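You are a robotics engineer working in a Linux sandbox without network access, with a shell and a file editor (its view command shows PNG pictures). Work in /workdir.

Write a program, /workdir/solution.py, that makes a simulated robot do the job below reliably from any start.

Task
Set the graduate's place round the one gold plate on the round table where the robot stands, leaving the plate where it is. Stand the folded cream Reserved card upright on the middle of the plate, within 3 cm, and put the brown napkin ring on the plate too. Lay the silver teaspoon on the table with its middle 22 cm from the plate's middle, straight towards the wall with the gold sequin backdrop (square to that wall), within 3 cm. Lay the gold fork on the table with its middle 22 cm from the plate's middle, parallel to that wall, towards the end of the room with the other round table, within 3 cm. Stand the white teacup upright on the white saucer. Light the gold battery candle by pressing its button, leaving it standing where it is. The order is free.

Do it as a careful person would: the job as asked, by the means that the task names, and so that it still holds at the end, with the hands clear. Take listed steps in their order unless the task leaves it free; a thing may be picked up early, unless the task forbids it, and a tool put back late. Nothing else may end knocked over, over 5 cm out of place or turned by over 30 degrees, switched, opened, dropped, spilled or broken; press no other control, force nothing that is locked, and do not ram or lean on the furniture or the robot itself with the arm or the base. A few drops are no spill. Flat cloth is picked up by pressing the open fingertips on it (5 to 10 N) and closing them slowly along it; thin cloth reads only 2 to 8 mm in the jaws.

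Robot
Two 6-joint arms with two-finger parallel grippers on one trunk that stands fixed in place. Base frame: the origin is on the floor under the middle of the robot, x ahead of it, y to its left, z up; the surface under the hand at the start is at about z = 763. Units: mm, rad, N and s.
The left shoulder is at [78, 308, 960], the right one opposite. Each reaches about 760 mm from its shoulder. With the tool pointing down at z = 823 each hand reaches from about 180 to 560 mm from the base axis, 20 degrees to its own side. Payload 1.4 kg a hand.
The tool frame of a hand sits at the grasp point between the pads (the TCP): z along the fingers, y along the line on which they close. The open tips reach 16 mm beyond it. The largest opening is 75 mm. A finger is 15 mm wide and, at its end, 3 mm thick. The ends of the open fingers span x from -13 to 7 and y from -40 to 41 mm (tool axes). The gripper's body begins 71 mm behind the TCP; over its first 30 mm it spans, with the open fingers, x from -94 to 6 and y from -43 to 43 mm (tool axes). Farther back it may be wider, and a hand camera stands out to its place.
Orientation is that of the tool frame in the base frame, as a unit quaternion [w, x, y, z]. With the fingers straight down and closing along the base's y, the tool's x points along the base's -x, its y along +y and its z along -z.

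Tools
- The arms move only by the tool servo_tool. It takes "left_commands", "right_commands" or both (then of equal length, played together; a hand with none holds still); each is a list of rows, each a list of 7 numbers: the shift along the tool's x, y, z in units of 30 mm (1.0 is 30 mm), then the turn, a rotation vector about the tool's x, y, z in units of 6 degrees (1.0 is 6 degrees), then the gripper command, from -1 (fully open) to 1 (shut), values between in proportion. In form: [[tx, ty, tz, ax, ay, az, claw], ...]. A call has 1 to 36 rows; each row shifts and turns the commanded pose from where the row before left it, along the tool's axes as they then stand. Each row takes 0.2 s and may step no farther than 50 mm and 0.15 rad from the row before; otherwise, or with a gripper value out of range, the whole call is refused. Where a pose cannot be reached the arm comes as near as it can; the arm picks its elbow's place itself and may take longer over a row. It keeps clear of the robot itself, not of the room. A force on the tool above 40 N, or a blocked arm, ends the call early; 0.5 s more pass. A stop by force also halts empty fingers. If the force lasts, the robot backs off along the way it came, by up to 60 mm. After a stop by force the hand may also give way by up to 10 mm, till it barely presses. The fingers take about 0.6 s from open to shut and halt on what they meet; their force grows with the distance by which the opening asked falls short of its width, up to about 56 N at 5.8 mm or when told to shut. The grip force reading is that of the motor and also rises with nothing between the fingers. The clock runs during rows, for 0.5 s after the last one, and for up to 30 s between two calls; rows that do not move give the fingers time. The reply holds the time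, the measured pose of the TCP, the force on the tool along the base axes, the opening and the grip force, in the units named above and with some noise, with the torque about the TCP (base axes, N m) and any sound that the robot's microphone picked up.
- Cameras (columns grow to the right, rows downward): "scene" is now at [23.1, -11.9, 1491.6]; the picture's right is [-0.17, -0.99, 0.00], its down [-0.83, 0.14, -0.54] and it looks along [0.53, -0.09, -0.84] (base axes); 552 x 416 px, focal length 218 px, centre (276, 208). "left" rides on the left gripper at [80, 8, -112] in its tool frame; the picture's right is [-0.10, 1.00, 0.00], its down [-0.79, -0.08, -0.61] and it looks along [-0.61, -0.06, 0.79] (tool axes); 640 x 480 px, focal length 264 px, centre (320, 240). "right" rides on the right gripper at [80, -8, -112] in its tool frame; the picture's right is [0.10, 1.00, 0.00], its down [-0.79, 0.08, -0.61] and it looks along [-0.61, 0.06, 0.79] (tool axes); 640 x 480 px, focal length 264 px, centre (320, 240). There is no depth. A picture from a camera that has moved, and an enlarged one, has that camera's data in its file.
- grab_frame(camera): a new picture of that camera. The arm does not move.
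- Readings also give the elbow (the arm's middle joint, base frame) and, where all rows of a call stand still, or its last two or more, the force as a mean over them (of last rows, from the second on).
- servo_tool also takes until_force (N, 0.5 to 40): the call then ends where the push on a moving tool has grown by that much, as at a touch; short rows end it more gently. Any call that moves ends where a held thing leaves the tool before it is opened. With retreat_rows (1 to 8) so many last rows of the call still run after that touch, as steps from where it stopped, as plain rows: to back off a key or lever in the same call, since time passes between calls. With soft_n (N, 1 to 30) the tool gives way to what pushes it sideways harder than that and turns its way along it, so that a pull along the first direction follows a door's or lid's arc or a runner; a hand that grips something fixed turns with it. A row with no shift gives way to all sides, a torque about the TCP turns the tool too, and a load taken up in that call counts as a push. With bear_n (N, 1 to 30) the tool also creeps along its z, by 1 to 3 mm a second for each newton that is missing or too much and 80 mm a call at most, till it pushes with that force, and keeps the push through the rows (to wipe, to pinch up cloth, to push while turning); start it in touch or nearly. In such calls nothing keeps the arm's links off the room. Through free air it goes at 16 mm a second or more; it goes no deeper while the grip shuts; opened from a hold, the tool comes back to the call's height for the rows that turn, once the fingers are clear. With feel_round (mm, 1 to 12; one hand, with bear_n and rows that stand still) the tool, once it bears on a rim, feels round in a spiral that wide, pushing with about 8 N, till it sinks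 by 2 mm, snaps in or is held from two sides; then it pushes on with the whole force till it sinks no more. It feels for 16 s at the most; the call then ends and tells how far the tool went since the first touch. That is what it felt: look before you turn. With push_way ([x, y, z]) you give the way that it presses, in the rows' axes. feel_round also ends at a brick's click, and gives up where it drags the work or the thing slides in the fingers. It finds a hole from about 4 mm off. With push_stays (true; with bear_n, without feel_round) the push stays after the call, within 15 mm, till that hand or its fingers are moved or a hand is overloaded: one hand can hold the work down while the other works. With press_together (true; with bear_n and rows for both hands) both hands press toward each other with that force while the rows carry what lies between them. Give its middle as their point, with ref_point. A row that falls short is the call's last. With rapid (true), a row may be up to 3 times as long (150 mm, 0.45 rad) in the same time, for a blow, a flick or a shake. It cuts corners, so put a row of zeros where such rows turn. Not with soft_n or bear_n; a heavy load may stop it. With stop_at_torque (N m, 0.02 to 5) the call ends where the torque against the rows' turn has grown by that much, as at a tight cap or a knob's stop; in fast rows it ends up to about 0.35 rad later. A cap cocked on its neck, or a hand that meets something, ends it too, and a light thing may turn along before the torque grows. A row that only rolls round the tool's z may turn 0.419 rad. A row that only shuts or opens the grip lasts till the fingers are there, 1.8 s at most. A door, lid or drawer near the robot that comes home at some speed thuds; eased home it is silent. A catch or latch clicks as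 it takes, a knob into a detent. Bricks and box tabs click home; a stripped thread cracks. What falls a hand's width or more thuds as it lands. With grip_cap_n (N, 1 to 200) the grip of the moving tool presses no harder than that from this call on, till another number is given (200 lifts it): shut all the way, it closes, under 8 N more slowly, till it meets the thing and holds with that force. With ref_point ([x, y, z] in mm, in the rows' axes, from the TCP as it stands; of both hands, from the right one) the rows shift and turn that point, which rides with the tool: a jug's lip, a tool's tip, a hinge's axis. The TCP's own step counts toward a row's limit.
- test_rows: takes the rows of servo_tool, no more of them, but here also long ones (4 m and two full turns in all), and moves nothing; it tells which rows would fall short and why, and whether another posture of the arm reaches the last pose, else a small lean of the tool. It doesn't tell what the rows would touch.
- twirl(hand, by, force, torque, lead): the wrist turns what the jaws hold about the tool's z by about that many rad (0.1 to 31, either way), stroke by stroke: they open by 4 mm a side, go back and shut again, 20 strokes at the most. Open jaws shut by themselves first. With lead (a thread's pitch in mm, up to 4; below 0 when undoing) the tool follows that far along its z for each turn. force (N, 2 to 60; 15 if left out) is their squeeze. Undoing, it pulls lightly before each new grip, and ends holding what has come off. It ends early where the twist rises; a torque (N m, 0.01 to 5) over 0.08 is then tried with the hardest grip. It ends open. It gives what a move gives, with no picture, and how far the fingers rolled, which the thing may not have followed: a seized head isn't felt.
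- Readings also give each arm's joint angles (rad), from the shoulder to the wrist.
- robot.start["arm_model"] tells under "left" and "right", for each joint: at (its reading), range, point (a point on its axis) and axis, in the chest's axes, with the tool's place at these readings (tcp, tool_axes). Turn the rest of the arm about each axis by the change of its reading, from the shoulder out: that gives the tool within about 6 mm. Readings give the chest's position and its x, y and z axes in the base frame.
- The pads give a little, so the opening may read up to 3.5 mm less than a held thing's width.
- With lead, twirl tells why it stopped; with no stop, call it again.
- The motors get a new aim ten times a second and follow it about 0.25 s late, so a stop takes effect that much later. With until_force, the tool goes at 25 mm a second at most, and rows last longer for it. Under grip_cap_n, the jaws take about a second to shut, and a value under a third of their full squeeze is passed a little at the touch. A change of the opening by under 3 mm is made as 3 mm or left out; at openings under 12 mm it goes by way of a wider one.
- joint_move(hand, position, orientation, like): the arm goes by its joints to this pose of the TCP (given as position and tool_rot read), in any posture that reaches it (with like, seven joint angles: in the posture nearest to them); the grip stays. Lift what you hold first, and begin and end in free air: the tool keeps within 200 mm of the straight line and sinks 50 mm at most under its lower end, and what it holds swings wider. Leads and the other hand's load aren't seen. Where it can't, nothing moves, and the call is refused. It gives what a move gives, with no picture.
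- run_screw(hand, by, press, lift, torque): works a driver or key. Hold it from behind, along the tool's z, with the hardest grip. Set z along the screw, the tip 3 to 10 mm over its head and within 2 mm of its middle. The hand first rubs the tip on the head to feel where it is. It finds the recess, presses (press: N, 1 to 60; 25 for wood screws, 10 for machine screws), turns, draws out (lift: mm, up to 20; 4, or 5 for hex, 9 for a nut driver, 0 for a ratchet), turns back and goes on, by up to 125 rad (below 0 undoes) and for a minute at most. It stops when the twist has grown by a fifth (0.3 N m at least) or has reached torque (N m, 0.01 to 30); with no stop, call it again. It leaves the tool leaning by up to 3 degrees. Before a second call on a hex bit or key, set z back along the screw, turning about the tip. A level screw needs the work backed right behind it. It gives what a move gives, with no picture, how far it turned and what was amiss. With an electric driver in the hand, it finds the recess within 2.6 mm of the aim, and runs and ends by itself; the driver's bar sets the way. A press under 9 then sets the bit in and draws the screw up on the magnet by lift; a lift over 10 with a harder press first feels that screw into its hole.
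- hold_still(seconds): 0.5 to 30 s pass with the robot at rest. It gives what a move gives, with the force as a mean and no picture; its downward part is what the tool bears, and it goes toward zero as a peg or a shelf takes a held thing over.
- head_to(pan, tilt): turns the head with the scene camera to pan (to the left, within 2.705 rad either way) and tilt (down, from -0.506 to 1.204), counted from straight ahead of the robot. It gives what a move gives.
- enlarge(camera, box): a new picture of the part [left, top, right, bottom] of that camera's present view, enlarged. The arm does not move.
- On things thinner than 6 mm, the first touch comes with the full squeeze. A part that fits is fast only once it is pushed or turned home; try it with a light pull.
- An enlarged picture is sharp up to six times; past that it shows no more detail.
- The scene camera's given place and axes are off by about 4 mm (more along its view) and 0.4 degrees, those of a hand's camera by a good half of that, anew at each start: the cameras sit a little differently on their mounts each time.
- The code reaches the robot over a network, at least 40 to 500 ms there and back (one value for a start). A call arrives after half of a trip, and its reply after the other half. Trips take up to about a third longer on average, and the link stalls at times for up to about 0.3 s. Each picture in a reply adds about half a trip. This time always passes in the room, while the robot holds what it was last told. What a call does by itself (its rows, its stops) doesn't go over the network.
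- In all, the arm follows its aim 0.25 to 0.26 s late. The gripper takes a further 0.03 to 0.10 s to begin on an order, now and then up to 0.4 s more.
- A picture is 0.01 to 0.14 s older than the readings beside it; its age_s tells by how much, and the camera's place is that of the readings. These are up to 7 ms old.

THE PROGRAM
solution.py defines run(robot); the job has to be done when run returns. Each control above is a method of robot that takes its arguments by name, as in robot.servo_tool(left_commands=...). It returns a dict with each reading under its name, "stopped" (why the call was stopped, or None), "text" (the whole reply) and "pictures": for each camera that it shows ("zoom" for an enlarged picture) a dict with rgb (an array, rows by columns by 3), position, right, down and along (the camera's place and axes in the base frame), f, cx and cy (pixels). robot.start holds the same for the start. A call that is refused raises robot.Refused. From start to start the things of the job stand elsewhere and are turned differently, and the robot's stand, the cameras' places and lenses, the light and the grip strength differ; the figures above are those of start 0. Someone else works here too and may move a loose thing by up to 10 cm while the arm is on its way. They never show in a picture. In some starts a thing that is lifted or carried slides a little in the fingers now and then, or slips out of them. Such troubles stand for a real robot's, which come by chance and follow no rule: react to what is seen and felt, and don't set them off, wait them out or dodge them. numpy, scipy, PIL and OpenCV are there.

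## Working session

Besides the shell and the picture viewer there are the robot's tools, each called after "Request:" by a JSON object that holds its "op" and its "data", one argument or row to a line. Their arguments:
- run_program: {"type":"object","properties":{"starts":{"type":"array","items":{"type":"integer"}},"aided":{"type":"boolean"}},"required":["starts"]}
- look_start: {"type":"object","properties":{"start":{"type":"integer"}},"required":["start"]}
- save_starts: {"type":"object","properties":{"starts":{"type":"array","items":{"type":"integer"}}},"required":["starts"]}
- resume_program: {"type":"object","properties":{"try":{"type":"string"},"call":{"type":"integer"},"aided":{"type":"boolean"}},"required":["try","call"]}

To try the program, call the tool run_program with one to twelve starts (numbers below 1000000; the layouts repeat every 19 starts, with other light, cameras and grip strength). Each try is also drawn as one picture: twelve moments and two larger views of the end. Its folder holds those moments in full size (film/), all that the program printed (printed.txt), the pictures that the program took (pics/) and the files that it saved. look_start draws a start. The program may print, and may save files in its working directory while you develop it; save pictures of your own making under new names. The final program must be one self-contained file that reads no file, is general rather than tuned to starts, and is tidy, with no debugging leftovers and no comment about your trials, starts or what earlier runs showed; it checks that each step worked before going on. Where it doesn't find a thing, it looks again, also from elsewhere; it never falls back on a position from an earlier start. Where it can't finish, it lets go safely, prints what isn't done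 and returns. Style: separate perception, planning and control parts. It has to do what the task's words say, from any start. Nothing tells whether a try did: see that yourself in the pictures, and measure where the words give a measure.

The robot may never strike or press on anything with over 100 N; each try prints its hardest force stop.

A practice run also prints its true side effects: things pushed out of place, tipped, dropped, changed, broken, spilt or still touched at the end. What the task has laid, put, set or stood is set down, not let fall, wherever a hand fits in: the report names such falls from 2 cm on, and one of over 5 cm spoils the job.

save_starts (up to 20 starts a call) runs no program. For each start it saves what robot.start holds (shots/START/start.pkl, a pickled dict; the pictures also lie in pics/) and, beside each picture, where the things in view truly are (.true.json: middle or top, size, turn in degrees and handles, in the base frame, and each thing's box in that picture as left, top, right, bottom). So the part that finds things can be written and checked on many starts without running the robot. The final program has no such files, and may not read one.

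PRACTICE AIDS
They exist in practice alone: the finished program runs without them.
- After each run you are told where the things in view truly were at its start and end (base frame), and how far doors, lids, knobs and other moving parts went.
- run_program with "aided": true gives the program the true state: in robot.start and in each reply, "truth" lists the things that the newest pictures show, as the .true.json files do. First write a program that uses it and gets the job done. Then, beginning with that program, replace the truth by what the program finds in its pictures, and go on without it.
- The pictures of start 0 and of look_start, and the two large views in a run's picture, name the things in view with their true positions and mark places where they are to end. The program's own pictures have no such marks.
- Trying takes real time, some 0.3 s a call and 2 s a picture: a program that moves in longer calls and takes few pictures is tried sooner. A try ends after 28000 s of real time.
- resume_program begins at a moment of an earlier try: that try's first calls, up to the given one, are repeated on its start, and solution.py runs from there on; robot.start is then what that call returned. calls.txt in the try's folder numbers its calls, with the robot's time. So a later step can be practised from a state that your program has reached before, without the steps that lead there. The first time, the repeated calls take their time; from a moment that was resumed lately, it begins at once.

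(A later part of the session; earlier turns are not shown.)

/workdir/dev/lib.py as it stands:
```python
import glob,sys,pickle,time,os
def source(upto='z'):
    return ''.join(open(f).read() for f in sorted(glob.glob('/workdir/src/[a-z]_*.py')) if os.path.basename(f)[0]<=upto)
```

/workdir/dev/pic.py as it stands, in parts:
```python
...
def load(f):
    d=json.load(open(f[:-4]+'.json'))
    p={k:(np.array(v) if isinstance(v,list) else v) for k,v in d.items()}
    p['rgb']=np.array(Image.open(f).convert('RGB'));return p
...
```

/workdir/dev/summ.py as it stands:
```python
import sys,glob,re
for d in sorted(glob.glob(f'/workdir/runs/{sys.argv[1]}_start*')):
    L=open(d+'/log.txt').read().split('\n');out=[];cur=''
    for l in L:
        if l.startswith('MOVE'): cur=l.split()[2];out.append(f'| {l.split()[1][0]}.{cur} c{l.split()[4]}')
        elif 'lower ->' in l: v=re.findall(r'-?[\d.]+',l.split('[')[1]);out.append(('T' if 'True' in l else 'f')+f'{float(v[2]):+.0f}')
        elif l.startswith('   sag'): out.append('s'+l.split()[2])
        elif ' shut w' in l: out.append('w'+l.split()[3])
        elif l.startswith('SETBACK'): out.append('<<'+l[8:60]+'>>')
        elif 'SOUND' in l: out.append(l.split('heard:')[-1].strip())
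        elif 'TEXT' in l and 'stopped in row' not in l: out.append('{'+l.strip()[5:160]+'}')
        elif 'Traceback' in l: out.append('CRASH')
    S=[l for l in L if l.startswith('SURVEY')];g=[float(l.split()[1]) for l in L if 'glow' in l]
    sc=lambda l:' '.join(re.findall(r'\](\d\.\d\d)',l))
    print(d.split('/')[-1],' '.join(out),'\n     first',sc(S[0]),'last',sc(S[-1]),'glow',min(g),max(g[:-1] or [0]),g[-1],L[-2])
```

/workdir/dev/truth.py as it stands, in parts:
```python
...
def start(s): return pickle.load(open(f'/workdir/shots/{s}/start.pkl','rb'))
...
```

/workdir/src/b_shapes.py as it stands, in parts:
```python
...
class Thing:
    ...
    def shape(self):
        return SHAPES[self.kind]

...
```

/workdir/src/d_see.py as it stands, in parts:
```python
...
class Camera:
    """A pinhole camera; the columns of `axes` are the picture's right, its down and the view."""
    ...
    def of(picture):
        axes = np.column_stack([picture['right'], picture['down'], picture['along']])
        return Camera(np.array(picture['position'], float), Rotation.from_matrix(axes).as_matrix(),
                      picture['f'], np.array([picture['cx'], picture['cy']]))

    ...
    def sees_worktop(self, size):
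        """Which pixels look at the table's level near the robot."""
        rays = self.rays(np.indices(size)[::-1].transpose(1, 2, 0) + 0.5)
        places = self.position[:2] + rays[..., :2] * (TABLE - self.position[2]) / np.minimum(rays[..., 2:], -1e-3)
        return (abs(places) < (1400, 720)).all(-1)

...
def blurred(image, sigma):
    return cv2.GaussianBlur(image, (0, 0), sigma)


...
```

Request:
{"op": "run_program", "data": {
  "starts": [65,66,67,68,69,70,71,72,73,74,75,76]
}}

```text
start 65: the program ran to its end; ended at 334 s after 252 calls; force stops 0; side effects: none; picture: runs/025_start65/film.png
truly, at the start (base frame, mm): table card middle [438.0, 43.0, 791.0], turned 0.0 degrees; charger top [361.0, -177.0, 767.0], turned -135.0 degrees; teaspoon middle [347.0, -417.0, 770.0], turned 0.0 degrees; front round table top [955.0, -177.0, 763.0], turned -135.0 degrees; fork middle [447.0, 228.0, 771.0], turned 0.0 degrees; napkin ring middle [580.0, 186.0, 777.0], turned 84.0 degrees; teacup middle [419.0, -625.0, 794.0], turned -178.0 degrees; gold candle button middle [561.0, -170.0, 858.0], slid to -0.0 (shut 0.0, open 2.0); charger plate middle [361.0, -177.0, 772.0], turned -135.0 degrees; battery candle middle [580.0, -170.0, 825.0], turned -90.0 degrees
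truly, at the end (base frame, mm): table card middle [362.0, -175.0, 795.0], turned 70.0 degrees; charger top [361.0, -177.0, 767.0], turned -135.0 degrees; teaspoon middle [519.0, -331.0, 770.0], turned 19.0 degrees; front round table top [955.0, -177.0, 763.0], turned -135.0 degrees; fork middle [520.0, -24.0, 771.0], turned -31.0 degrees; napkin ring middle [309.0, -134.0, 781.0], turned 85.0 degrees; teacup middle [609.0, -509.0, 800.0], turned 177.0 degrees; saucer top [616.0, -511.0, 769.0], turned -43.0 degrees; gold candle button middle [561.0, -170.0, 858.0], slid to -0.0 (shut 0.0, open 2.0)
truly, parts that move: gold candle button slides from 0 (shut) to 2 (open) mm: -0 at the start, -0 to 0.9 on the way, -0 at the end
The place is set.

start 66: the program ran to its end; ended at 355 s after 242 calls; force stops 0; side effects: none; picture: runs/025_start66/film.png
truly, at the start (base frame, mm): table card middle [484.0, 55.0, 791.0], turned 0.0 degrees; charger top [361.0, -177.0, 767.0], turned -135.0 degrees; teaspoon middle [347.0, -417.0, 770.0], turned 0.0 degrees; front round table top [955.0, -177.0, 763.0], turned -135.0 degrees; fork middle [416.0, 259.0, 771.0], turned 0.0 degrees; napkin ring middle [587.0, 200.0, 777.0], turned -79.0 degrees; teacup middle [428.0, -606.0, 794.0], turned -37.0 degrees; gold candle button middle [561.0, -170.0, 858.0], slid to -0.0 (shut 0.0, open 2.0); charger plate middle [361.0, -177.0, 772.0], turned -135.0 degrees; battery candle middle [580.0, -170.0, 825.0], turned -90.0 degrees; saucer middle [573.0, -444.0, 773.0], turned -43.0 degrees
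truly, at the end (base frame, mm): table card middle [365.0, -176.0, 795.0], turned 60.0 degrees; charger top [361.0, -177.0, 767.0], turned -135.0 degrees; teaspoon middle [520.0, -335.0, 770.0], turned 20.0 degrees; front round table top [955.0, -177.0, 763.0], turned -135.0 degrees; fork middle [519.0, -25.0, 771.0], turned -31.0 degrees; napkin ring middle [309.0, -133.0, 781.0], turned -75.0 degrees; teacup middle [585.0, -451.0, 800.0], turned -36.0 degrees; saucer top [573.0, -444.0, 769.0], turned -43.0 degrees; gold candle button middle [561.0, -170.0, 858.0], slid to -0.0 (shut 0.0, open 2.0)
truly, parts that move: gold candle button slides from 0 (shut) to 2 (open) mm: -0 at the start, -0 to 1.1 on the way, -0 at the end
The place is set.

start 67: the program ran to its end; ended at 339 s after 242 calls; force stops 0; side effects: none; picture: runs/025_start67/film.png
truly, at the start (base frame, mm): table card middle [509.0, 113.0, 791.0], turned 0.0 degrees; charger top [431.0, -106.0, 767.0], turned -135.0 degrees; teaspoon middle [417.0, -346.0, 770.0], turned 0.0 degrees; front round table top [1025.0, -106.0, 763.0], turned -135.0 degrees; fork middle [554.0, 307.0, 771.0], turned 0.0 degrees; napkin ring middle [728.0, 225.0, 777.0], turned -73.0 degrees; teacup middle [504.0, -541.0, 794.0], turned -149.0 degrees; gold candle button middle [632.0, -99.0, 858.0], slid to -0.0 (shut 0.0, open 2.0); charger plate middle [431.0, -106.0, 772.0], turned -135.0 degrees; battery candle middle [651.0, -99.0, 825.0], turned -90.0 degrees
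truly, at the end (base frame, mm): table card middle [438.0, -103.0, 795.0], turned 70.0 degrees; charger top [431.0, -106.0, 767.0], turned -135.0 degrees; teaspoon middle [588.0, -259.0, 770.0], turned 18.0 degrees; fork middle [588.0, 49.0, 771.0], turned -31.0 degrees; napkin ring middle [366.0, -84.0, 781.0], turned -78.0 degrees; teacup middle [659.0, -448.0, 800.0], turned -153.0 degrees; gold candle button middle [632.0, -99.0, 858.0], slid to -0.0 (shut 0.0, open 2.0)
truly, parts that move: gold candle button slides from 0 (shut) to 2 (open) mm: -0 at the start, -0 to 1.2 on the way, -0 at the end
The place is set.

start 68: the program ran to its end; ended at 330 s after 247 calls; force stops 0; side effects: none; picture: runs/025_start68/film.png
truly, at the start (base frame, mm): table card middle [538.0, 120.0, 791.0], turned 0.0 degrees; charger top [431.0, -106.0, 767.0], turned -135.0 degrees; teaspoon middle [417.0, -346.0, 770.0], turned 0.0 degrees; front round table top [1025.0, -106.0, 763.0], turned -135.0 degrees; fork middle [587.0, 313.0, 771.0], turned 0.0 degrees; napkin ring middle [684.0, 202.0, 777.0], turned -28.0 degrees; teacup middle [518.0, -554.0, 794.0], turned 140.0 degrees; gold candle button middle [632.0, -99.0, 858.0], slid to -0.0 (shut 0.0, open 2.0); charger plate middle [431.0, -106.0, 772.0], turned -135.0 degrees; battery candle middle [651.0, -99.0, 825.0], turned -90.0 degrees
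truly, at the end (base frame, mm): table card middle [432.0, -110.0, 795.0], turned -111.0 degrees; charger top [431.0, -106.0, 767.0], turned -135.0 degrees; teaspoon middle [587.0, -262.0, 770.0], turned 19.0 degrees; front round table top [1025.0, -106.0, 763.0], turned -135.0 degrees; fork middle [590.0, 49.0, 771.0], turned -40.0 degrees; napkin ring middle [365.0, -83.0, 781.0], turned -32.0 degrees; teacup middle [642.0, -396.0, 800.0], turned 147.0 degrees; gold candle button middle [632.0, -99.0, 858.0], slid to -0.0 (shut 0.0, open 2.0)
truly, parts that move: gold candle button slides from 0 (shut) to 2 (open) mm: -0 at the start, -0 to 1.1 on the way, -0 at the end
The place is set.

start 69: the program ran to its end; ended at 419 s after 260 calls; force stops 0; side effects: none; picture: runs/025_start69/film.png
truly, at the start (base frame, mm): table card middle [438.0, 42.0, 791.0], turned 0.0 degrees; charger top [361.0, -177.0, 767.0], turned -135.0 degrees; teaspoon middle [346.0, -417.0, 770.0], turned 0.0 degrees; front round table top [955.0, -177.0, 763.0], turned -135.0 degrees; fork middle [448.0, 244.0, 771.0], turned 0.0 degrees; napkin ring middle [555.0, 111.0, 777.0], turned -87.0 degrees; teacup middle [412.0, -624.0, 794.0], turned -144.0 degrees; charger plate middle [361.0, -177.0, 772.0], turned -135.0 degrees; battery candle middle [580.0, -170.0, 825.0], turned -90.0 degrees
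truly, at the end (base frame, mm): table card middle [362.0, -176.0, 795.0], turned 70.0 degrees; charger top [361.0, -177.0, 767.0], turned -135.0 degrees; teaspoon middle [518.0, -331.0, 770.0], turned 20.0 degrees; front round table top [955.0, -177.0, 763.0], turned -135.0 degrees; fork middle [519.0, -23.0, 771.0], turned -31.0 degrees; napkin ring middle [310.0, -133.0, 781.0], turned -90.0 degrees; teacup middle [601.0, -514.0, 800.0], turned -139.0 degrees; saucer top [605.0, -509.0, 769.0], turned 85.0 degrees; gold candle button middle [562.0, -169.0, 858.0], slid to -0.0 (shut 0.0, open 2.0)
truly, parts that move: gold candle button slides from 0 (shut) to 2 (open) mm: -0 at the start, -0 to 0.5 on the way, -0 at the end
Setback: the ring is not where it was.
The place is set.

start 70: the program ran to its end; ended at 390 s after 263 calls; force stops 0; side effects: none; picture: runs/025_start70/film.png
truly, at the start (base frame, mm): table card middle [564.0, 0.0, 791.0], turned 0.0 degrees; charger top [396.0, -212.0, 767.0], turned -135.0 degrees; teaspoon middle [382.0, -453.0, 770.0], turned 0.0 degrees; front round table top [990.0, -212.0, 763.0], turned -135.0 degrees; fork middle [477.0, 235.0, 771.0], turned 0.0 degrees; napkin ring middle [672.0, 83.0, 777.0], turned 148.0 degrees; teacup middle [521.0, -679.0, 794.0], turned -91.0 degrees; gold candle button middle [596.0, -205.0, 858.0], slid to -0.0 (shut 0.0, open 2.0); charger plate middle [396.0, -212.0, 772.0], turned -135.0 degrees; battery candle middle [615.0, -205.0, 825.0], turned -90.0 degrees
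truly, at the end (base frame, mm): table card middle [400.0, -211.0, 795.0], turned 39.0 degrees; charger top [396.0, -212.0, 767.0], turned -135.0 degrees; teaspoon middle [551.0, -369.0, 770.0], turned 19.0 degrees; front round table top [990.0, -212.0, 763.0], turned -135.0 degrees; fork middle [553.0, -58.0, 771.0], turned -40.0 degrees; napkin ring middle [345.0, -169.0, 781.0], turned 146.0 degrees; teacup middle [676.0, -562.0, 800.0], turned -95.0 degrees; saucer top [674.0, -549.0, 769.0], turned -148.0 degrees; gold candle button middle [596.0, -205.0, 858.0], slid to -0.0 (shut 0.0, open 2.0)
truly, parts that move: gold candle button slides from 0 (shut) to 2 (open) mm: -0 at the start, -0 to 1 on the way, -0 at the end
Setback: the card is not where it was.
The place is set.

start 71: the program ran to its end; ended at 423 s after 248 calls; force stops 0; side effects: none; picture: runs/025_start71/film.png
truly, at the start (base frame, mm): table card middle [539.0, 83.0, 791.0], turned 0.0 degrees; charger top [431.0, -177.0, 767.0], turned -135.0 degrees; teaspoon middle [374.0, -456.0, 770.0], turned 0.0 degrees; front round table top [1025.0, -177.0, 763.0], turned -135.0 degrees; fork middle [461.0, 245.0, 771.0], turned 0.0 degrees; napkin ring middle [699.0, 110.0, 777.0], turned -7.0 degrees; teacup middle [476.0, -621.0, 794.0], turned -88.0 degrees; gold candle button middle [632.0, -170.0, 858.0], slid to -0.0 (shut 0.0, open 2.0); charger plate middle [431.0, -177.0, 772.0], turned -135.0 degrees; battery candle middle [651.0, -170.0, 825.0], turned -90.0 degrees; saucer middle [661.0, -445.0, 773.0], turned -151.0 degrees
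truly, at the end (base frame, mm): table card middle [437.0, -173.0, 795.0], turned 70.0 degrees; charger top [431.0, -177.0, 767.0], turned -135.0 degrees; teaspoon middle [591.0, -331.0, 770.0], turned 20.0 degrees; front round table top [1025.0, -177.0, 763.0], turned -135.0 degrees; fork middle [592.0, -24.0, 771.0], turned -41.0 degrees; napkin ring middle [364.0, -154.0, 781.0], turned -6.0 degrees; teacup middle [666.0, -455.0, 800.0], turned -87.0 degrees; saucer top [661.0, -445.0, 769.0], turned -151.0 degrees; gold candle button middle [632.0, -170.0, 858.0], slid to -0.0 (shut 0.0, open 2.0)
truly, parts that move: gold candle button slides from 0 (shut) to 2 (open) mm: -0 at the start, -0 to 0.9 on the way, -0 at the end
The place is set.

start 72: the program ran to its end; ended at 350 s after 241 calls; force stops 0; side effects: none; picture: runs/025_start72/film.png
truly, at the start (base frame, mm): table card middle [605.0, 108.0, 791.0], turned 0.0 degrees; charger top [431.0, -106.0, 767.0], turned -135.0 degrees; teaspoon middle [393.0, -421.0, 770.0], turned 0.0 degrees; front round table top [1025.0, -106.0, 763.0], turned -135.0 degrees; fork middle [507.0, 275.0, 771.0], turned 0.0 degrees; napkin ring middle [718.0, 245.0, 777.0], turned -54.0 degrees; teacup middle [507.0, -565.0, 794.0], turned -135.0 degrees; gold candle button middle [632.0, -99.0, 858.0], slid to -0.0 (shut 0.0, open 2.0); charger plate middle [431.0, -106.0, 772.0], turned -135.0 degrees; battery candle middle [651.0, -99.0, 825.0], turned -90.0 degrees; saucer middle [617.0, -415.0, 773.0], turned -54.0 degrees
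truly, at the end (base frame, mm): table card middle [432.0, -108.0, 795.0], turned 10.0 degrees; charger top [431.0, -106.0, 767.0], turned -135.0 degrees; teaspoon middle [584.0, -263.0, 770.0], turned 19.0 degrees; front round table top [1025.0, -106.0, 763.0], turned -135.0 degrees; fork middle [588.0, 49.0, 771.0], turned -40.0 degrees; napkin ring middle [419.0, -37.0, 781.0], turned -115.0 degrees; teacup middle [613.0, -421.0, 800.0], turned -138.0 degrees; gold candle button middle [632.0, -99.0, 858.0], slid to -0.0 (shut 0.0, open 2.0)
truly, parts that move: gold candle button slides from 0 (shut) to 2 (open) mm: -0 at the start, -0 to 1 on the way, -0 at the end
The place is set.

start 73: the program ran to its end; ended at 352 s after 247 calls; force stops 0; side effects: none; picture: runs/025_start73/film.png
truly, at the start (base frame, mm): table card middle [566.0, 91.0, 791.0], turned 0.0 degrees; charger top [396.0, -141.0, 767.0], turned -135.0 degrees; teaspoon middle [382.0, -382.0, 770.0], turned 0.0 degrees; front round table top [990.0, -141.0, 763.0], turned -135.0 degrees; fork middle [437.0, 233.0, 771.0], turned 0.0 degrees; napkin ring middle [660.0, 187.0, 777.0], turned -151.0 degrees; teacup middle [429.0, -549.0, 794.0], turned -5.0 degrees; gold candle button middle [596.0, -134.0, 858.0], slid to -0.0 (shut 0.0, open 2.0); charger plate middle [396.0, -141.0, 772.0], turned -135.0 degrees; battery candle middle [615.0, -134.0, 825.0], turned -90.0 degrees; saucer middle [562.0, -423.0, 773.0], turned 127.0 degrees
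truly, at the end (base frame, mm): table card middle [394.0, -146.0, 795.0], turned -112.0 degrees; charger top [396.0, -141.0, 767.0], turned -135.0 degrees; teaspoon middle [554.0, -296.0, 770.0], turned 19.0 degrees; front round table top [990.0, -141.0, 763.0], turned -135.0 degrees; fork middle [550.0, 15.0, 771.0], turned -31.0 degrees; napkin ring middle [330.0, -116.0, 781.0], turned -150.0 degrees; teacup middle [580.0, -420.0, 800.0], turned 3.0 degrees; saucer top [562.0, -423.0, 769.0], turned 127.0 degrees; gold candle button middle [596.0, -134.0, 858.0], slid to -0.0 (shut 0.0, open 2.0)
truly, parts that move: gold candle button slides from 0 (shut) to 2 (open) mm: -0 at the start, -0 to 1.4 on the way, -0 at the end
The place is set.

start 74: the program ran to its end; ended at 354 s after 242 calls; force stops 0; side effects: none; picture: runs/025_start74/film.png
truly, at the start (base frame, mm): table card middle [534.0, 46.0, 791.0], turned 0.0 degrees; charger top [396.0, -141.0, 767.0], turned -135.0 degrees; teaspoon middle [382.0, -382.0, 770.0], turned 0.0 degrees; front round table top [990.0, -141.0, 763.0], turned -135.0 degrees; fork middle [433.0, 233.0, 771.0], turned 0.0 degrees; napkin ring middle [689.0, 159.0, 777.0], turned -122.0 degrees; teacup middle [420.0, -551.0, 794.0], turned -174.0 degrees; gold candle button middle [596.0, -134.0, 858.0], slid to -0.0 (shut 0.0, open 2.0); charger plate middle [396.0, -141.0, 772.0], turned -135.0 degrees; battery candle middle [615.0, -134.0, 825.0], turned -90.0 degrees; saucer middle [591.0, -397.0, 773.0], turned -38.0 degrees
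truly, at the end (base frame, mm): table card middle [402.0, -138.0, 795.0], turned 50.0 degrees; charger top [396.0, -141.0, 767.0], turned -135.0 degrees; teaspoon middle [556.0, -294.0, 770.0], turned 20.0 degrees; fork middle [554.0, 12.0, 771.0], turned -31.0 degrees; napkin ring middle [344.0, -99.0, 781.0], turned -144.0 degrees; teacup middle [582.0, -397.0, 800.0], turned -170.0 degrees; saucer top [591.0, -397.0, 769.0], turned -38.0 degrees; gold candle button middle [596.0, -134.0, 858.0], slid to -0.0 (shut 0.0, open 2.0)
truly, parts that move: gold candle button slides from 0 (shut) to 2 (open) mm: -0 at the start, -0 to 1 on the way, -0 at the end
The place is set.

start 75: the program ran to its end; ended at 313 s after 247 calls; force stops 0; side effects: none; picture: runs/025_start75/film.png
truly, at the start (base frame, mm): table card middle [554.0, 72.0, 791.0], turned 0.0 degrees; charger top [396.0, -141.0, 767.0], turned -135.0 degrees; teaspoon middle [369.0, -468.0, 770.0], turned 0.0 degrees; front round table top [990.0, -141.0, 763.0], turned -135.0 degrees; fork middle [437.0, 253.0, 771.0], turned 0.0 degrees; napkin ring middle [626.0, 146.0, 777.0], turned -62.0 degrees; teacup middle [472.0, -614.0, 794.0], turned -126.0 degrees; gold candle button middle [596.0, -134.0, 858.0], slid to -0.0 (shut 0.0, open 2.0); charger plate middle [396.0, -141.0, 772.0], turned -135.0 degrees; battery candle middle [615.0, -134.0, 825.0], turned -90.0 degrees; saucer middle [622.0, -481.0, 773.0], turned 34.0 degrees
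truly, at the end (base frame, mm): table card middle [403.0, -136.0, 795.0], turned 61.0 degrees; charger top [396.0, -141.0, 767.0], turned -135.0 degrees; teaspoon middle [551.0, -297.0, 770.0], turned 18.0 degrees; front round table top [990.0, -141.0, 763.0], turned -135.0 degrees; fork middle [550.0, 14.0, 771.0], turned -30.0 degrees; napkin ring middle [341.0, -97.0, 781.0], turned -66.0 degrees; teacup middle [618.0, -489.0, 800.0], turned -125.0 degrees; saucer top [622.0, -481.0, 769.0], turned 34.0 degrees; gold candle button middle [596.0, -134.0, 858.0], slid to -0.0 (shut 0.0, open 2.0)
truly, parts that move: gold candle button slides from 0 (shut) to 2 (open) mm: -0 at the start, -0 to 0.6 on the way, -0 at the end
The place is set.

start 76: the program ran to its end; ended at 343 s after 244 calls; force stops 0; side effects: none; picture: runs/025_start76/film.png
truly, at the start (base frame, mm): table card middle [586.0, 103.0, 791.0], turned 0.0 degrees; charger top [431.0, -106.0, 767.0], turned -135.0 degrees; teaspoon middle [397.0, -424.0, 770.0], turned 0.0 degrees; front round table top [1025.0, -106.0, 763.0], turned -135.0 degrees; fork middle [478.0, 232.0, 771.0], turned 0.0 degrees; napkin ring middle [756.0, 261.0, 777.0], turned -44.0 degrees; teacup middle [495.0, -572.0, 794.0], turned 146.0 degrees; gold candle button middle [632.0, -99.0, 858.0], slid to -0.0 (shut 0.0, open 2.0); charger plate middle [431.0, -106.0, 772.0], turned -135.0 degrees; battery candle middle [651.0, -99.0, 825.0], turned -90.0 degrees; saucer middle [647.0, -384.0, 773.0], turned 137.0 degrees
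truly, at the end (base frame, mm): table card middle [432.0, -110.0, 795.0], turned -110.0 degrees; charger top [431.0, -106.0, 767.0], turned -135.0 degrees; teaspoon middle [588.0, -259.0, 770.0], turned 21.0 degrees; front round table top [1025.0, -106.0, 763.0], turned -135.0 degrees; fork middle [590.0, 46.0, 771.0], turned -41.0 degrees; napkin ring middle [367.0, -83.0, 781.0], turned -48.0 degrees; teacup middle [643.0, -380.0, 800.0], turned 145.0 degrees; gold candle button middle [632.0, -99.0, 858.0], slid to -0.0 (shut 0.0, open 2.0)
truly, parts that move: gold candle button slides from 0 (shut) to 2 (open) mm: -0 at the start, -0 to 2 on the way, -0 at the end
The place is set.
```

```bash
cd /workdir/dev; python3 summ.py 025
```

```text
025_start65 | r.card c0.5 f-0 w17.0 s2 T-3 | l.ring c0.7 f-0 w45.1 s0 T-4 | l.fork c0.4 T+1 w9.0 T-1 | r.spoon c0.1 T-4 w5.4 T-3 | r.cup c0.3 f-0 w4.8 s2 T+1 click T-1 
     first 0.75 0.85 0.83 0.90 0.89 0.53 0.67 0.59 last 0.75 0.48 0.43 0.83 0.60 0.63 0.51 0.49 glow -0.22 -0.21 0.3 real 374 s
025_start66 | r.card c0.9 f+1 w16.3 s0 T-1 | l.ring c0.4 f+0 w45.2 s2 T-1 | l.fork c0.4 T+1 w8.8 T-1 | r.spoon c0.1 T-3 w5.4 T-3 | r.cup c0.0 f+1 w4.1 s10 T+2 click T+0 
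     first 0.80 0.85 0.73 0.88 0.89 0.71 0.66 0.57 last 0.80 0.46 0.56 0.90 0.54 0.63 0.48 0.52 glow -0.21 -0.2 0.44 real 375 s
025_start67 | r.card c1.0 f+1 w13.4 s6 T+3 | l.ring c1.6 f-1 w45.1 s0 T-3 | l.fork c0.4 T+1 w9.0 T+1 | r.spoon c0.2 T-2 w5.3 T-2 | r.cup c0.4 f-1 w4.8 s0 T+1 click T+1 
     first 0.80 0.84 0.81 0.89 0.90 0.71 0.69 0.54 last 0.80 0.54 0.25 0.92 0.61 0.66 0.56 0.49 glow -0.2 -0.19 0.35 real 371 s
025_start68 | l.card c1.3 f-1 w17.0 s0 T-3 | l.ring c0.8 f+1 w44.4 s0 T+0 | l.fork c0.5 T+0 w8.8 T-0 | r.spoon c0.2 T-2 w5.2 T-2 | r.cup c0.3 f+0 w4.6 s6 T+4 click T+1 
     first 0.70 0.81 0.73 0.85 0.84 0.67 0.72 0.51 last 0.70 0.52 0.40 0.91 0.56 0.67 0.54 0.58 glow -0.21 -0.2 0.4 real 363 s
025_start69 | r.card c0.4 f-1 w16.4 s0 f-4 | l.ring c0.7 <<the ring is not where it was>> | l.ring c0.7 f-2 w45.0 s0 f-5 | l.fork c0.4 T-1 w9.1 T-1 | r.spoon c0.1 T-3 w5.2 T-3 | r.cup c0.0 f-3 w4.7 s2 T+0 click T+1 
     first 0.70 0.84 0.77 0.90 0.87 0.71 0.67 0.57 last 0.70 0.47 0.55 0.85 0.50 0.63 0.53 0.58 glow -0.19 -0.18 0.41 real 443 s
025_start70 | r.card c0.9 <<the card is not where it was>> | r.card c0.7 f-2 w16.9 s0 T-3 | l.ring c1.2 f-2 w45.2 s0 T-3 | l.fork c0.6 T-1 w8.8 T+1 | r.spoon c0.1 T-2 w4.9 T-4 | r.cup c0.6 f-1 w4.5 s0 T+2 click T-0 
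     first 0.59 0.83 0.72 0.88 0.86 0.73 0.65 0.60 last 0.59 0.46 0.21 0.89 0.60 0.67 0.46 0.57 glow -0.2 -0.18 0.39 real 410 s
025_start71 | r.card c1.3 f-1 w17.8 s0 T-3 | l.ring c1.4 f+1 w44.4 s2 T+4 | l.fork c0.7 T-1 w8.9 T+10 | r.spoon c0.1 T-4 w5.5 T-3 | r.cup c0.4 f-3 w4.8 s2 T+9 click T+0 
     first 0.73 0.84 0.85 0.88 0.89 0.72 0.69 0.58 last 0.73 0.53 0.28 0.92 0.63 0.62 0.48 0.59 glow -0.2 -0.19 0.42 real 437 s
025_start72 | l.card c1.7 f+1 w14.2 s0 T+2 | l.ring c2.2 f-1 w44.3 s0 f-4 | l.fork c0.5 T+0 w8.6 T+1 | r.spoon c0.2 T-1 w5.0 T-2 | r.cup c0.0 f-2 w4.5 s6 T+3 click T+0 
     first 0.78 0.84 0.78 0.88 0.89 0.71 0.67 0.58 last 0.78 0.49 0.50 0.88 0.60 0.71 0.52 0.57 glow -0.19 -0.18 0.36 real 379 s
025_start73 | l.card c1.7 f+0 w18.7 s0 f-4 | l.ring c0.7 f-3 w44.9 s0 f-7 | l.fork c0.4 T+1 w8.7 T-1 | r.spoon c0.1 T-4 w5.4 T-2 | r.cup c0.0 f-1 w3.9 s0 T+1 click T-0 
     first 0.71 0.84 0.77 0.88 0.89 0.71 0.71 0.60 last 0.71 0.51 0.53 0.91 0.60 0.64 0.51 0.53 glow -0.21 -0.2 0.32 real 379 s
025_start74 | r.card c0.8 f-2 w18.0 s0 f-4 | l.ring c1.2 f-3 w44.4 s0 f-4 | l.fork c0.4 T-0 w9.2 T-0 | r.spoon c1.2 T-5 w5.4 T-2 | r.cup c0.0 f+0 w4.1 s4 T+3 click T+1 
     first 0.72 0.83 0.78 0.87 0.88 0.71 0.67 0.57 last 0.72 0.49 0.54 0.89 0.59 0.62 0.48 0.58 glow -0.2 -0.18 0.4 real 383 s
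025_start75 | r.card c1.4 f+1 w14.1 s0 T+1 | l.ring c0.6 f-0 w45.2 s2 T-2 | l.fork c0.4 T+4 w8.4 T-0 | r.spoon c0.1 T-1 w5.3 f-4 | r.cup c0.2 f+1 w3.4 s4 T+0 click T-1 
     first 0.80 0.85 0.85 0.89 0.90 0.69 0.61 0.60 last 0.80 0.47 0.22 0.93 0.55 0.68 0.50 0.46 glow -0.22 -0.21 0.41 real 354 s
025_start76 | l.card c1.7 f-0 w15.4 s0 T+0 | l.ring c3.6 f+0 w45.1 s0 f-5 | l.fork c0.5 T-0 w8.8 T+0 | r.spoon c0.2 T-2 w5.3 T+9 | r.cup c0.2 f-2 w3.5 s2 T-1 click T-0 
     first 0.78 0.83 0.84 0.87 0.87 0.71 0.68 0.63 last 0.78 0.48 0.52 0.92 0.60 0.69 0.51 0.60 glow -0.19 -0.18 0.36 real 365 s
```

View /workdir/runs/025_start76/film.png

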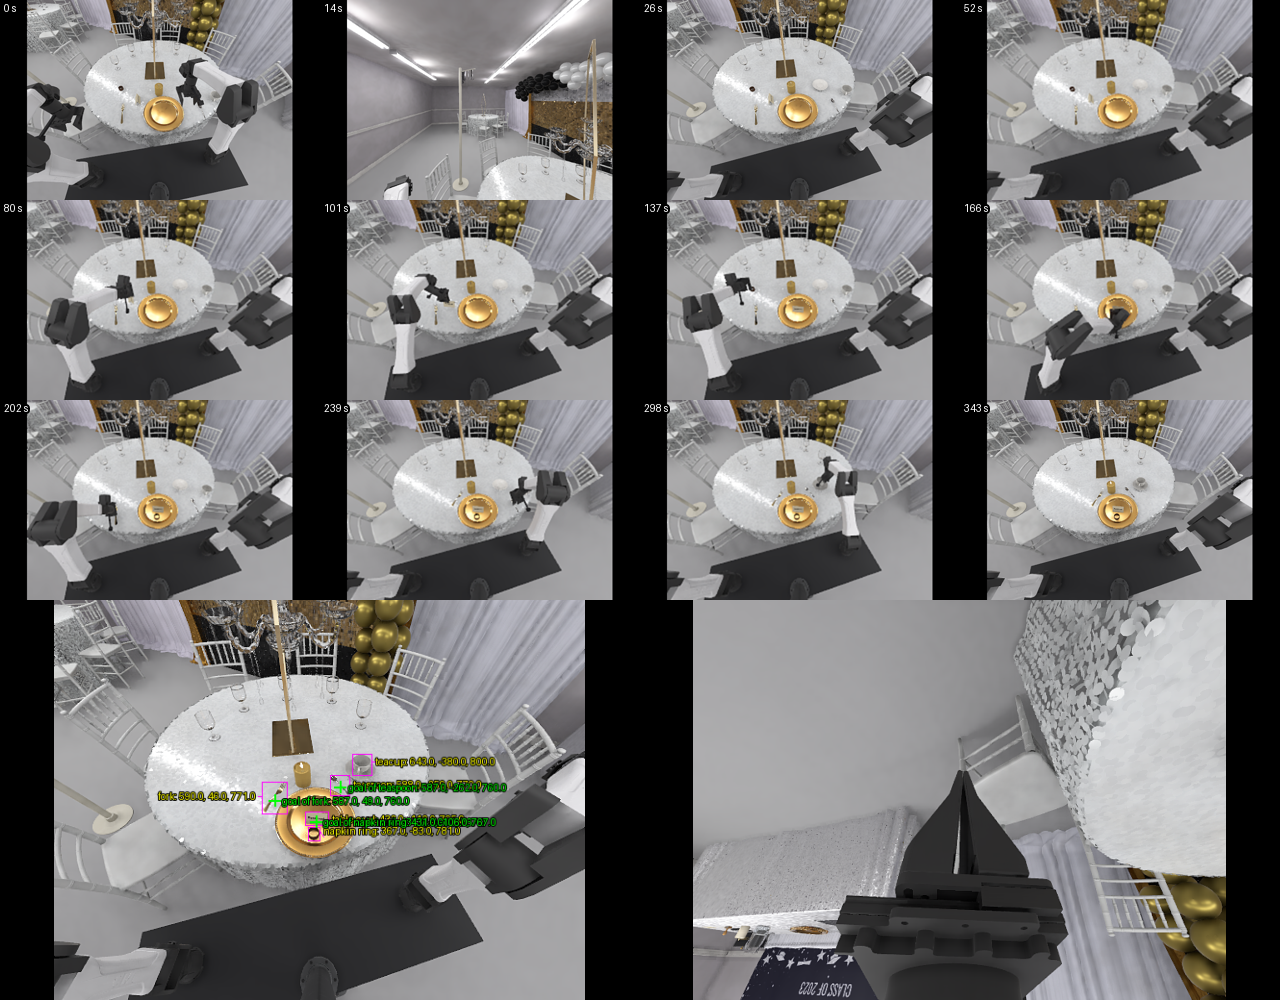

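Request:
{"op": "save_starts", "data": {
  "starts": [100,101,102,103,104,105,106,107,108,109,110,111,112,113,114,115,116,117,118,119]
}}

```text
shots/100: start.pkl, pics/000_scene.true.json, pics/000_right.true.json, pics/000_left.true.json
shots/101: start.pkl, pics/000_scene.true.json, pics/000_right.true.json, pics/000_left.true.json
shots/102: start.pkl, pics/000_scene.true.json, pics/000_right.true.json, pics/000_left.true.json
shots/103: start.pkl, pics/000_scene.true.json, pics/000_right.true.json, pics/000_left.true.json
shots/104: start.pkl, pics/000_scene.true.json, pics/000_right.true.json, pics/000_left.true.json
shots/105: start.pkl, pics/000_scene.true.json, pics/000_right.true.json, pics/000_left.true.json
shots/106: start.pkl, pics/000_scene.true.json, pics/000_right.true.json, pics/000_left.true.json
shots/107: start.pkl, pics/000_scene.true.json, pics/000_right.true.json, pics/000_left.true.json
shots/108: start.pkl, pics/000_scene.true.json, pics/000_right.true.json, pics/000_left.true.json
shots/109: start.pkl, pics/000_scene.true.json, pics/000_right.true.json, pics/000_left.true.json
shots/110: start.pkl, pics/000_scene.true.json, pics/000_right.true.json, pics/000_left.true.json
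shots/111: start.pkl, pics/000_scene.true.json, pics/000_right.true.json, pics/000_left.true.json
shots/112: start.pkl, pics/000_scene.true.json, pics/000_right.true.json, pics/000_left.true.json
shots/113: start.pkl, pics/000_scene.true.json, pics/000_right.true.json, pics/000_left.true.json
shots/114: start.pkl, pics/000_scene.true.json, pics/000_right.true.json, pics/000_left.true.json
shots/115: start.pkl, pics/000_scene.true.json, pics/000_right.true.json, pics/000_left.true.json
shots/116: start.pkl, pics/000_scene.true.json, pics/000_right.true.json, pics/000_left.true.json
shots/117: start.pkl, pics/000_scene.true.json, pics/000_right.true.json, pics/000_left.true.json
shots/118: start.pkl, pics/000_scene.true.json, pics/000_right.true.json, pics/000_left.true.json
shots/119: start.pkl, pics/000_scene.true.json, pics/000_right.true.json, pics/000_left.true.json
```

```bash
cd /workdir; python3 -c "
import json
for t in json.load(open('shots/0/pics/000_scene.true.json'))['things']: print({k:v for k,v in t.items() if k!='box'})" | cut -c1-200
```

```text
{'name': 'table card', 'centre': [586.0, 103.0, 791.0], 'size': [90.0, 45.0, 56.0], 'yaw': 0.0, 'tilt': 0, 'foot_top_z': [763.0, 819.0]}
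{'name': 'charger', 'top': [431.0, -106.0, 767.0], 'size': [166.0, 166.0], 'yaw': -135.0}
{'name': 'teaspoon', 'centre': [397.0, -424.0, 770.0], 'size': [140.0, 29.0, 14.0], 'yaw': 0.0, 'tilt': 0, 'foot_top_z': [763.0, 777.0], 'handles': [[378.0, -424.0, 770.0]]}
{'name': 'front round table', 'top': [1025.0, -106.0, 763.0], 'size': [1040.0, 1040.0], 'yaw': -135.0}
{'name': 'fork', 'centre': [478.0, 232.0, 771.0], 'size': [186.0, 25.0, 16.0], 'yaw': 0.0, 'tilt': 0, 'foot_top_z': [763.0, 779.0]}
{'name': 'napkin ring', 'centre': [756.0, 261.0, 777.0], 'size': [46.0, 46.0, 28.0], 'yaw': -43.0, 'tilt': 0, 'foot_top_z': [763.0, 791.0]}
{'name': 'teacup', 'centre': [495.0, -572.0, 794.0], 'size': [112.0, 86.0, 62.0], 'yaw': 146.0, 'tilt': 0, 'foot_top_z': [763.0, 825.0], 'handles': [[452.0, -542.0, 803.0]]}
{'name': 'gold candle button', 'centre': [632.0, -99.0, 858.0], 'moves': 'slides', 'axis': [0.0, 0.0, -1.0], 'now': -0.0, 'shut_open': [0.0, 2.0]}
{'name': 'charger plate', 'centre': [431.0, -106.0, 772.0], 'size': [332.0, 332.0, 18.0], 'yaw': -135.0, 'tilt': 0, 'foot_top_z': [763.0, 781.0]}
{'name': 'battery candle', 'centre': [651.0, -99.0, 825.0], 'size': [75.0, 75.0, 124.0], 'yaw': -90.0, 'tilt': 0, 'foot_top_z': [763.0, 887.0]}
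{'name': 'saucer', 'centre': [647.0, -384.0, 773.0], 'size': [150.0, 148.0, 20.0], 'yaw': 137.0, 'tilt': 0, 'foot_top_z': [763.0, 783.0]}
```

Request:
{"op": "save_starts", "data": {
  "starts": [120,121,122,123,124,125,126,127,128,129,130,131,132,133,134,135,136,137,138,139]
}}

```text
shots/120: start.pkl, pics/000_scene.true.json, pics/000_right.true.json, pics/000_left.true.json
shots/121: start.pkl, pics/000_scene.true.json, pics/000_right.true.json, pics/000_left.true.json
shots/122: start.pkl, pics/000_scene.true.json, pics/000_right.true.json, pics/000_left.true.json
shots/123: start.pkl, pics/000_scene.true.json, pics/000_right.true.json, pics/000_left.true.json
shots/124: start.pkl, pics/000_scene.true.json, pics/000_right.true.json, pics/000_left.true.json
shots/125: start.pkl, pics/000_scene.true.json, pics/000_right.true.json, pics/000_left.true.json
shots/126: start.pkl, pics/000_scene.true.json, pics/000_right.true.json, pics/000_left.true.json
shots/127: start.pkl, pics/000_scene.true.json, pics/000_right.true.json, pics/000_left.true.json
shots/128: start.pkl, pics/000_scene.true.json, pics/000_right.true.json, pics/000_left.true.json
shots/129: start.pkl, pics/000_scene.true.json, pics/000_right.true.json, pics/000_left.true.json
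shots/130: start.pkl, pics/000_scene.true.json, pics/000_right.true.json, pics/000_left.true.json
shots/131: start.pkl, pics/000_scene.true.json, pics/000_right.true.json, pics/000_left.true.json
shots/132: start.pkl, pics/000_scene.true.json, pics/000_right.true.json, pics/000_left.true.json
shots/133: start.pkl, pics/000_scene.true.json, pics/000_right.true.json, pics/000_left.true.json
shots/134: start.pkl, pics/000_scene.true.json, pics/000_right.true.json, pics/000_left.true.json
shots/135: start.pkl, pics/000_scene.true.json, pics/000_right.true.json, pics/000_left.true.json
shots/136: start.pkl, pics/000_scene.true.json, pics/000_right.true.json, pics/000_left.true.json
shots/137: start.pkl, pics/000_scene.true.json, pics/000_right.true.json, pics/000_left.true.json
shots/138: start.pkl, pics/000_scene.true.json, pics/000_right.true.json, pics/000_left.true.json
shots/139: start.pkl, pics/000_scene.true.json, pics/000_right.true.json, pics/000_left.true.json
```

Request:
{"op": "save_starts", "data": {
  "starts": [140,141,142,143,144,145,146,147,148,149,150,151,152,153,154,155,156,157,158,159]
}}

```text
shots/140: start.pkl, pics/000_scene.true.json, pics/000_right.true.json, pics/000_left.true.json
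shots/141: start.pkl, pics/000_scene.true.json, pics/000_right.true.json, pics/000_left.true.json
shots/142: start.pkl, pics/000_scene.true.json, pics/000_right.true.json, pics/000_left.true.json
shots/143: start.pkl, pics/000_scene.true.json, pics/000_right.true.json, pics/000_left.true.json
shots/144: start.pkl, pics/000_scene.true.json, pics/000_right.true.json, pics/000_left.true.json
shots/145: start.pkl, pics/000_scene.true.json, pics/000_right.true.json, pics/000_left.true.json
shots/146: start.pkl, pics/000_scene.true.json, pics/000_right.true.json, pics/000_left.true.json
shots/147: start.pkl, pics/000_scene.true.json, pics/000_right.true.json, pics/000_left.true.json
shots/148: start.pkl, pics/000_scene.true.json, pics/000_right.true.json, pics/000_left.true.json
shots/149: start.pkl, pics/000_scene.true.json, pics/000_right.true.json, pics/000_left.true.json
shots/150: start.pkl, pics/000_scene.true.json, pics/000_right.true.json, pics/000_left.true.json
shots/151: start.pkl, pics/000_scene.true.json, pics/000_right.true.json, pics/000_left.true.json
shots/152: start.pkl, pics/000_scene.true.json, pics/000_right.true.json, pics/000_left.true.json
shots/153: start.pkl, pics/000_scene.true.json, pics/000_right.true.json, pics/000_left.true.json
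shots/154: start.pkl, pics/000_scene.true.json, pics/000_right.true.json, pics/000_left.true.json
shots/155: start.pkl, pics/000_scene.true.json, pics/000_right.true.json, pics/000_left.true.json
shots/156: start.pkl, pics/000_scene.true.json, pics/000_right.true.json, pics/000_left.true.json
shots/157: start.pkl, pics/000_scene.true.json, pics/000_right.true.json, pics/000_left.true.json
shots/158: start.pkl, pics/000_scene.true.json, pics/000_right.true.json, pics/000_left.true.json
shots/159: start.pkl, pics/000_scene.true.json, pics/000_right.true.json, pics/000_left.true.json
```

Request:
{"op": "save_starts", "data": {
  "starts": [160,161,162,163,164,165,166,167,168,169,170,171,172,173,174,175,176,177,178,179]
}}

```text
shots/160: start.pkl, pics/000_scene.true.json, pics/000_right.true.json, pics/000_left.true.json
shots/161: start.pkl, pics/000_scene.true.json, pics/000_right.true.json, pics/000_left.true.json
shots/162: start.pkl, pics/000_scene.true.json, pics/000_right.true.json, pics/000_left.true.json
shots/163: start.pkl, pics/000_scene.true.json, pics/000_right.true.json, pics/000_left.true.json
shots/164: start.pkl, pics/000_scene.true.json, pics/000_right.true.json, pics/000_left.true.json
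shots/165: start.pkl, pics/000_scene.true.json, pics/000_right.true.json, pics/000_left.true.json
shots/166: start.pkl, pics/000_scene.true.json, pics/000_right.true.json, pics/000_left.true.json
shots/167: start.pkl, pics/000_scene.true.json, pics/000_right.true.json, pics/000_left.true.json
shots/168: start.pkl, pics/000_scene.true.json, pics/000_right.true.json, pics/000_left.true.json
shots/169: start.pkl, pics/000_scene.true.json, pics/000_right.true.json, pics/000_left.true.json
shots/170: start.pkl, pics/000_scene.true.json, pics/000_right.true.json, pics/000_left.true.json
shots/171: start.pkl, pics/000_scene.true.json, pics/000_right.true.json, pics/000_left.true.json
shots/172: start.pkl, pics/000_scene.true.json, pics/000_right.true.json, pics/000_left.true.json
shots/173: start.pkl, pics/000_scene.true.json, pics/000_right.true.json, pics/000_left.true.json
shots/174: start.pkl, pics/000_scene.true.json, pics/000_right.true.json, pics/000_left.true.json
shots/175: start.pkl, pics/000_scene.true.json, pics/000_right.true.json, pics/000_left.true.json
shots/176: start.pkl, pics/000_scene.true.json, pics/000_right.true.json, pics/000_left.true.json
shots/177: start.pkl, pics/000_scene.true.json, pics/000_right.true.json, pics/000_left.true.json
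shots/178: start.pkl, pics/000_scene.true.json, pics/000_right.true.json, pics/000_left.true.json
shots/179: start.pkl, pics/000_scene.true.json, pics/000_right.true.json, pics/000_left.true.json
```

Request:
{"op": "save_starts", "data": {
  "starts": [180,181,182,183,184,185,186,187,188,189,190,191,192,193,194,195,196,197,198,199]
}}

```text
shots/180: start.pkl, pics/000_scene.true.json, pics/000_right.true.json, pics/000_left.true.json
shots/181: start.pkl, pics/000_scene.true.json, pics/000_right.true.json, pics/000_left.true.json
shots/182: start.pkl, pics/000_scene.true.json, pics/000_right.true.json, pics/000_left.true.json
shots/183: start.pkl, pics/000_scene.true.json, pics/000_right.true.json, pics/000_left.true.json
shots/184: start.pkl, pics/000_scene.true.json, pics/000_right.true.json, pics/000_left.true.json
shots/185: start.pkl, pics/000_scene.true.json, pics/000_right.true.json, pics/000_left.true.json
shots/186: start.pkl, pics/000_scene.true.json, pics/000_right.true.json, pics/000_left.true.json
shots/187: start.pkl, pics/000_scene.true.json, pics/000_right.true.json, pics/000_left.true.json
shots/188: start.pkl, pics/000_scene.true.json, pics/000_right.true.json, pics/000_left.true.json
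shots/189: start.pkl, pics/000_scene.true.json, pics/000_right.true.json, pics/000_left.true.json
shots/190: start.pkl, pics/000_scene.true.json, pics/000_right.true.json, pics/000_left.true.json
shots/191: start.pkl, pics/000_scene.true.json, pics/000_right.true.json, pics/000_left.true.json
shots/192: start.pkl, pics/000_scene.true.json, pics/000_right.true.json, pics/000_left.true.json
shots/193: start.pkl, pics/000_scene.true.json, pics/000_right.true.json, pics/000_left.true.json
shots/194: start.pkl, pics/000_scene.true.json, pics/000_right.true.json, pics/000_left.true.json
shots/195: start.pkl, pics/000_scene.true.json, pics/000_right.true.json, pics/000_left.true.json
shots/196: start.pkl, pics/000_scene.true.json, pics/000_right.true.json, pics/000_left.true.json
shots/197: start.pkl, pics/000_scene.true.json, pics/000_right.true.json, pics/000_left.true.json
shots/198: start.pkl, pics/000_scene.true.json, pics/000_right.true.json, pics/000_left.true.json
shots/199: start.pkl, pics/000_scene.true.json, pics/000_right.true.json, pics/000_left.true.json
```

```bash
cd /workdir/dev; cat > tails.py <<'E'
from lib import *
exec(source('e'))
from truth import start
import re
rows={}
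def stats(p):
    rgb=p['rgb'].astype(np.float32);c=Camera.of(p);m=c.sees_worktop(rgb.shape[:2]);l=rgb.mean(2);b=m&(l>np.percentile(l[m],55))
    v=np.median(rgb[b],0);noise=np.median(abs(l-cv2.medianBlur(l,3))[b]);g=cv2.Laplacian(blurred(l,.5),cv2.CV_32F);sharp=np.percentile(abs(g),99.5)/l[b].mean()
    return [v.mean(),np.log(v[0]/v[2]),np.log(v[1]**2/v[0]/v[2]),(rgb.max(2)[b]>248).mean(),noise/v.mean()*100,sharp,p['f']]
for s in range(100,200):
    d=start(s);rows[s]=sum((stats(d['pictures'][c]) for c in('scene','left','right')),[])
A=np.array(list(rows.values()));S=np.array(list(rows))
names=[f'{c}.{n}' for c in('scene','left','right') for n in('bright','warm','green','sat','noise','sharp','f')]
for i,n in enumerate(names):
    o=A[:,i].argsort();print(n,'med %.2f'%np.median(A[:,i]),'low',[f'{S[k]}:{A[k,i]:.2f}' for k in o[:2]],'high',[f'{S[k]}:{A[k,i]:.2f}' for k in o[::-1][:2]])
E
python3 tails.py | tr -d "'"
```

```text
scene.bright med 193.83 low [114:158.67, 164:164.33] high [162:241.33, 194:232.00]
scene.warm med 0.02 low [151:-0.08, 160:-0.05] high [114:0.24, 129:0.12]
scene.green med -0.01 low [114:-0.07, 122:-0.07] high [188:0.03, 199:0.03]
scene.sat med 0.04 low [119:0.00, 164:0.00] high [162:0.46, 194:0.35]
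scene.noise med 0.48 low [162:0.14, 109:0.17] high [177:0.95, 124:0.87]
scene.sharp med 0.65 low [196:0.39, 103:0.39] high [136:1.02, 106:1.01]
scene.f med 241.35 low [110:206.10, 130:206.10] high [160:287.00, 166:286.10]
left.bright med 181.33 low [144:143.33, 171:149.67] high [105:212.33, 156:210.33]
left.warm med 0.02 low [124:-0.10, 111:-0.07] high [147:0.14, 144:0.13]
left.green med 0.00 low [197:-0.05, 114:-0.05] high [124:0.07, 178:0.04]
left.sat med 0.00 low [101:0.00, 121:0.00] high [156:0.11, 105:0.08]
left.noise med 0.36 low [105:0.16, 156:0.16] high [109:0.76, 123:0.71]
left.sharp med 0.43 low [158:0.16, 121:0.17] high [165:0.90, 106:0.90]
left.f med 263.50 low [100:263.50, 101:263.50] high [199:263.50, 198:263.50]
right.bright med 198.33 low [143:159.00, 131:167.33] high [192:238.67, 195:236.33]
right.warm med 0.02 low [157:-0.08, 137:-0.07] high [187:0.10, 193:0.10]
right.green med -0.00 low [197:-0.04, 174:-0.04] high [125:0.03, 102:0.02]
right.sat med 0.05 low [100:0.00, 131:0.00] high [195:0.38, 192:0.34]
right.noise med 0.33 low [195:0.14, 117:0.15] high [152:0.74, 112:0.72]
right.sharp med 0.48 low [196:0.18, 100:0.20] high [180:1.00, 199:0.97]
right.f med 263.50 low [100:263.50, 101:263.50] high [199:263.50, 198:263.50]
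```

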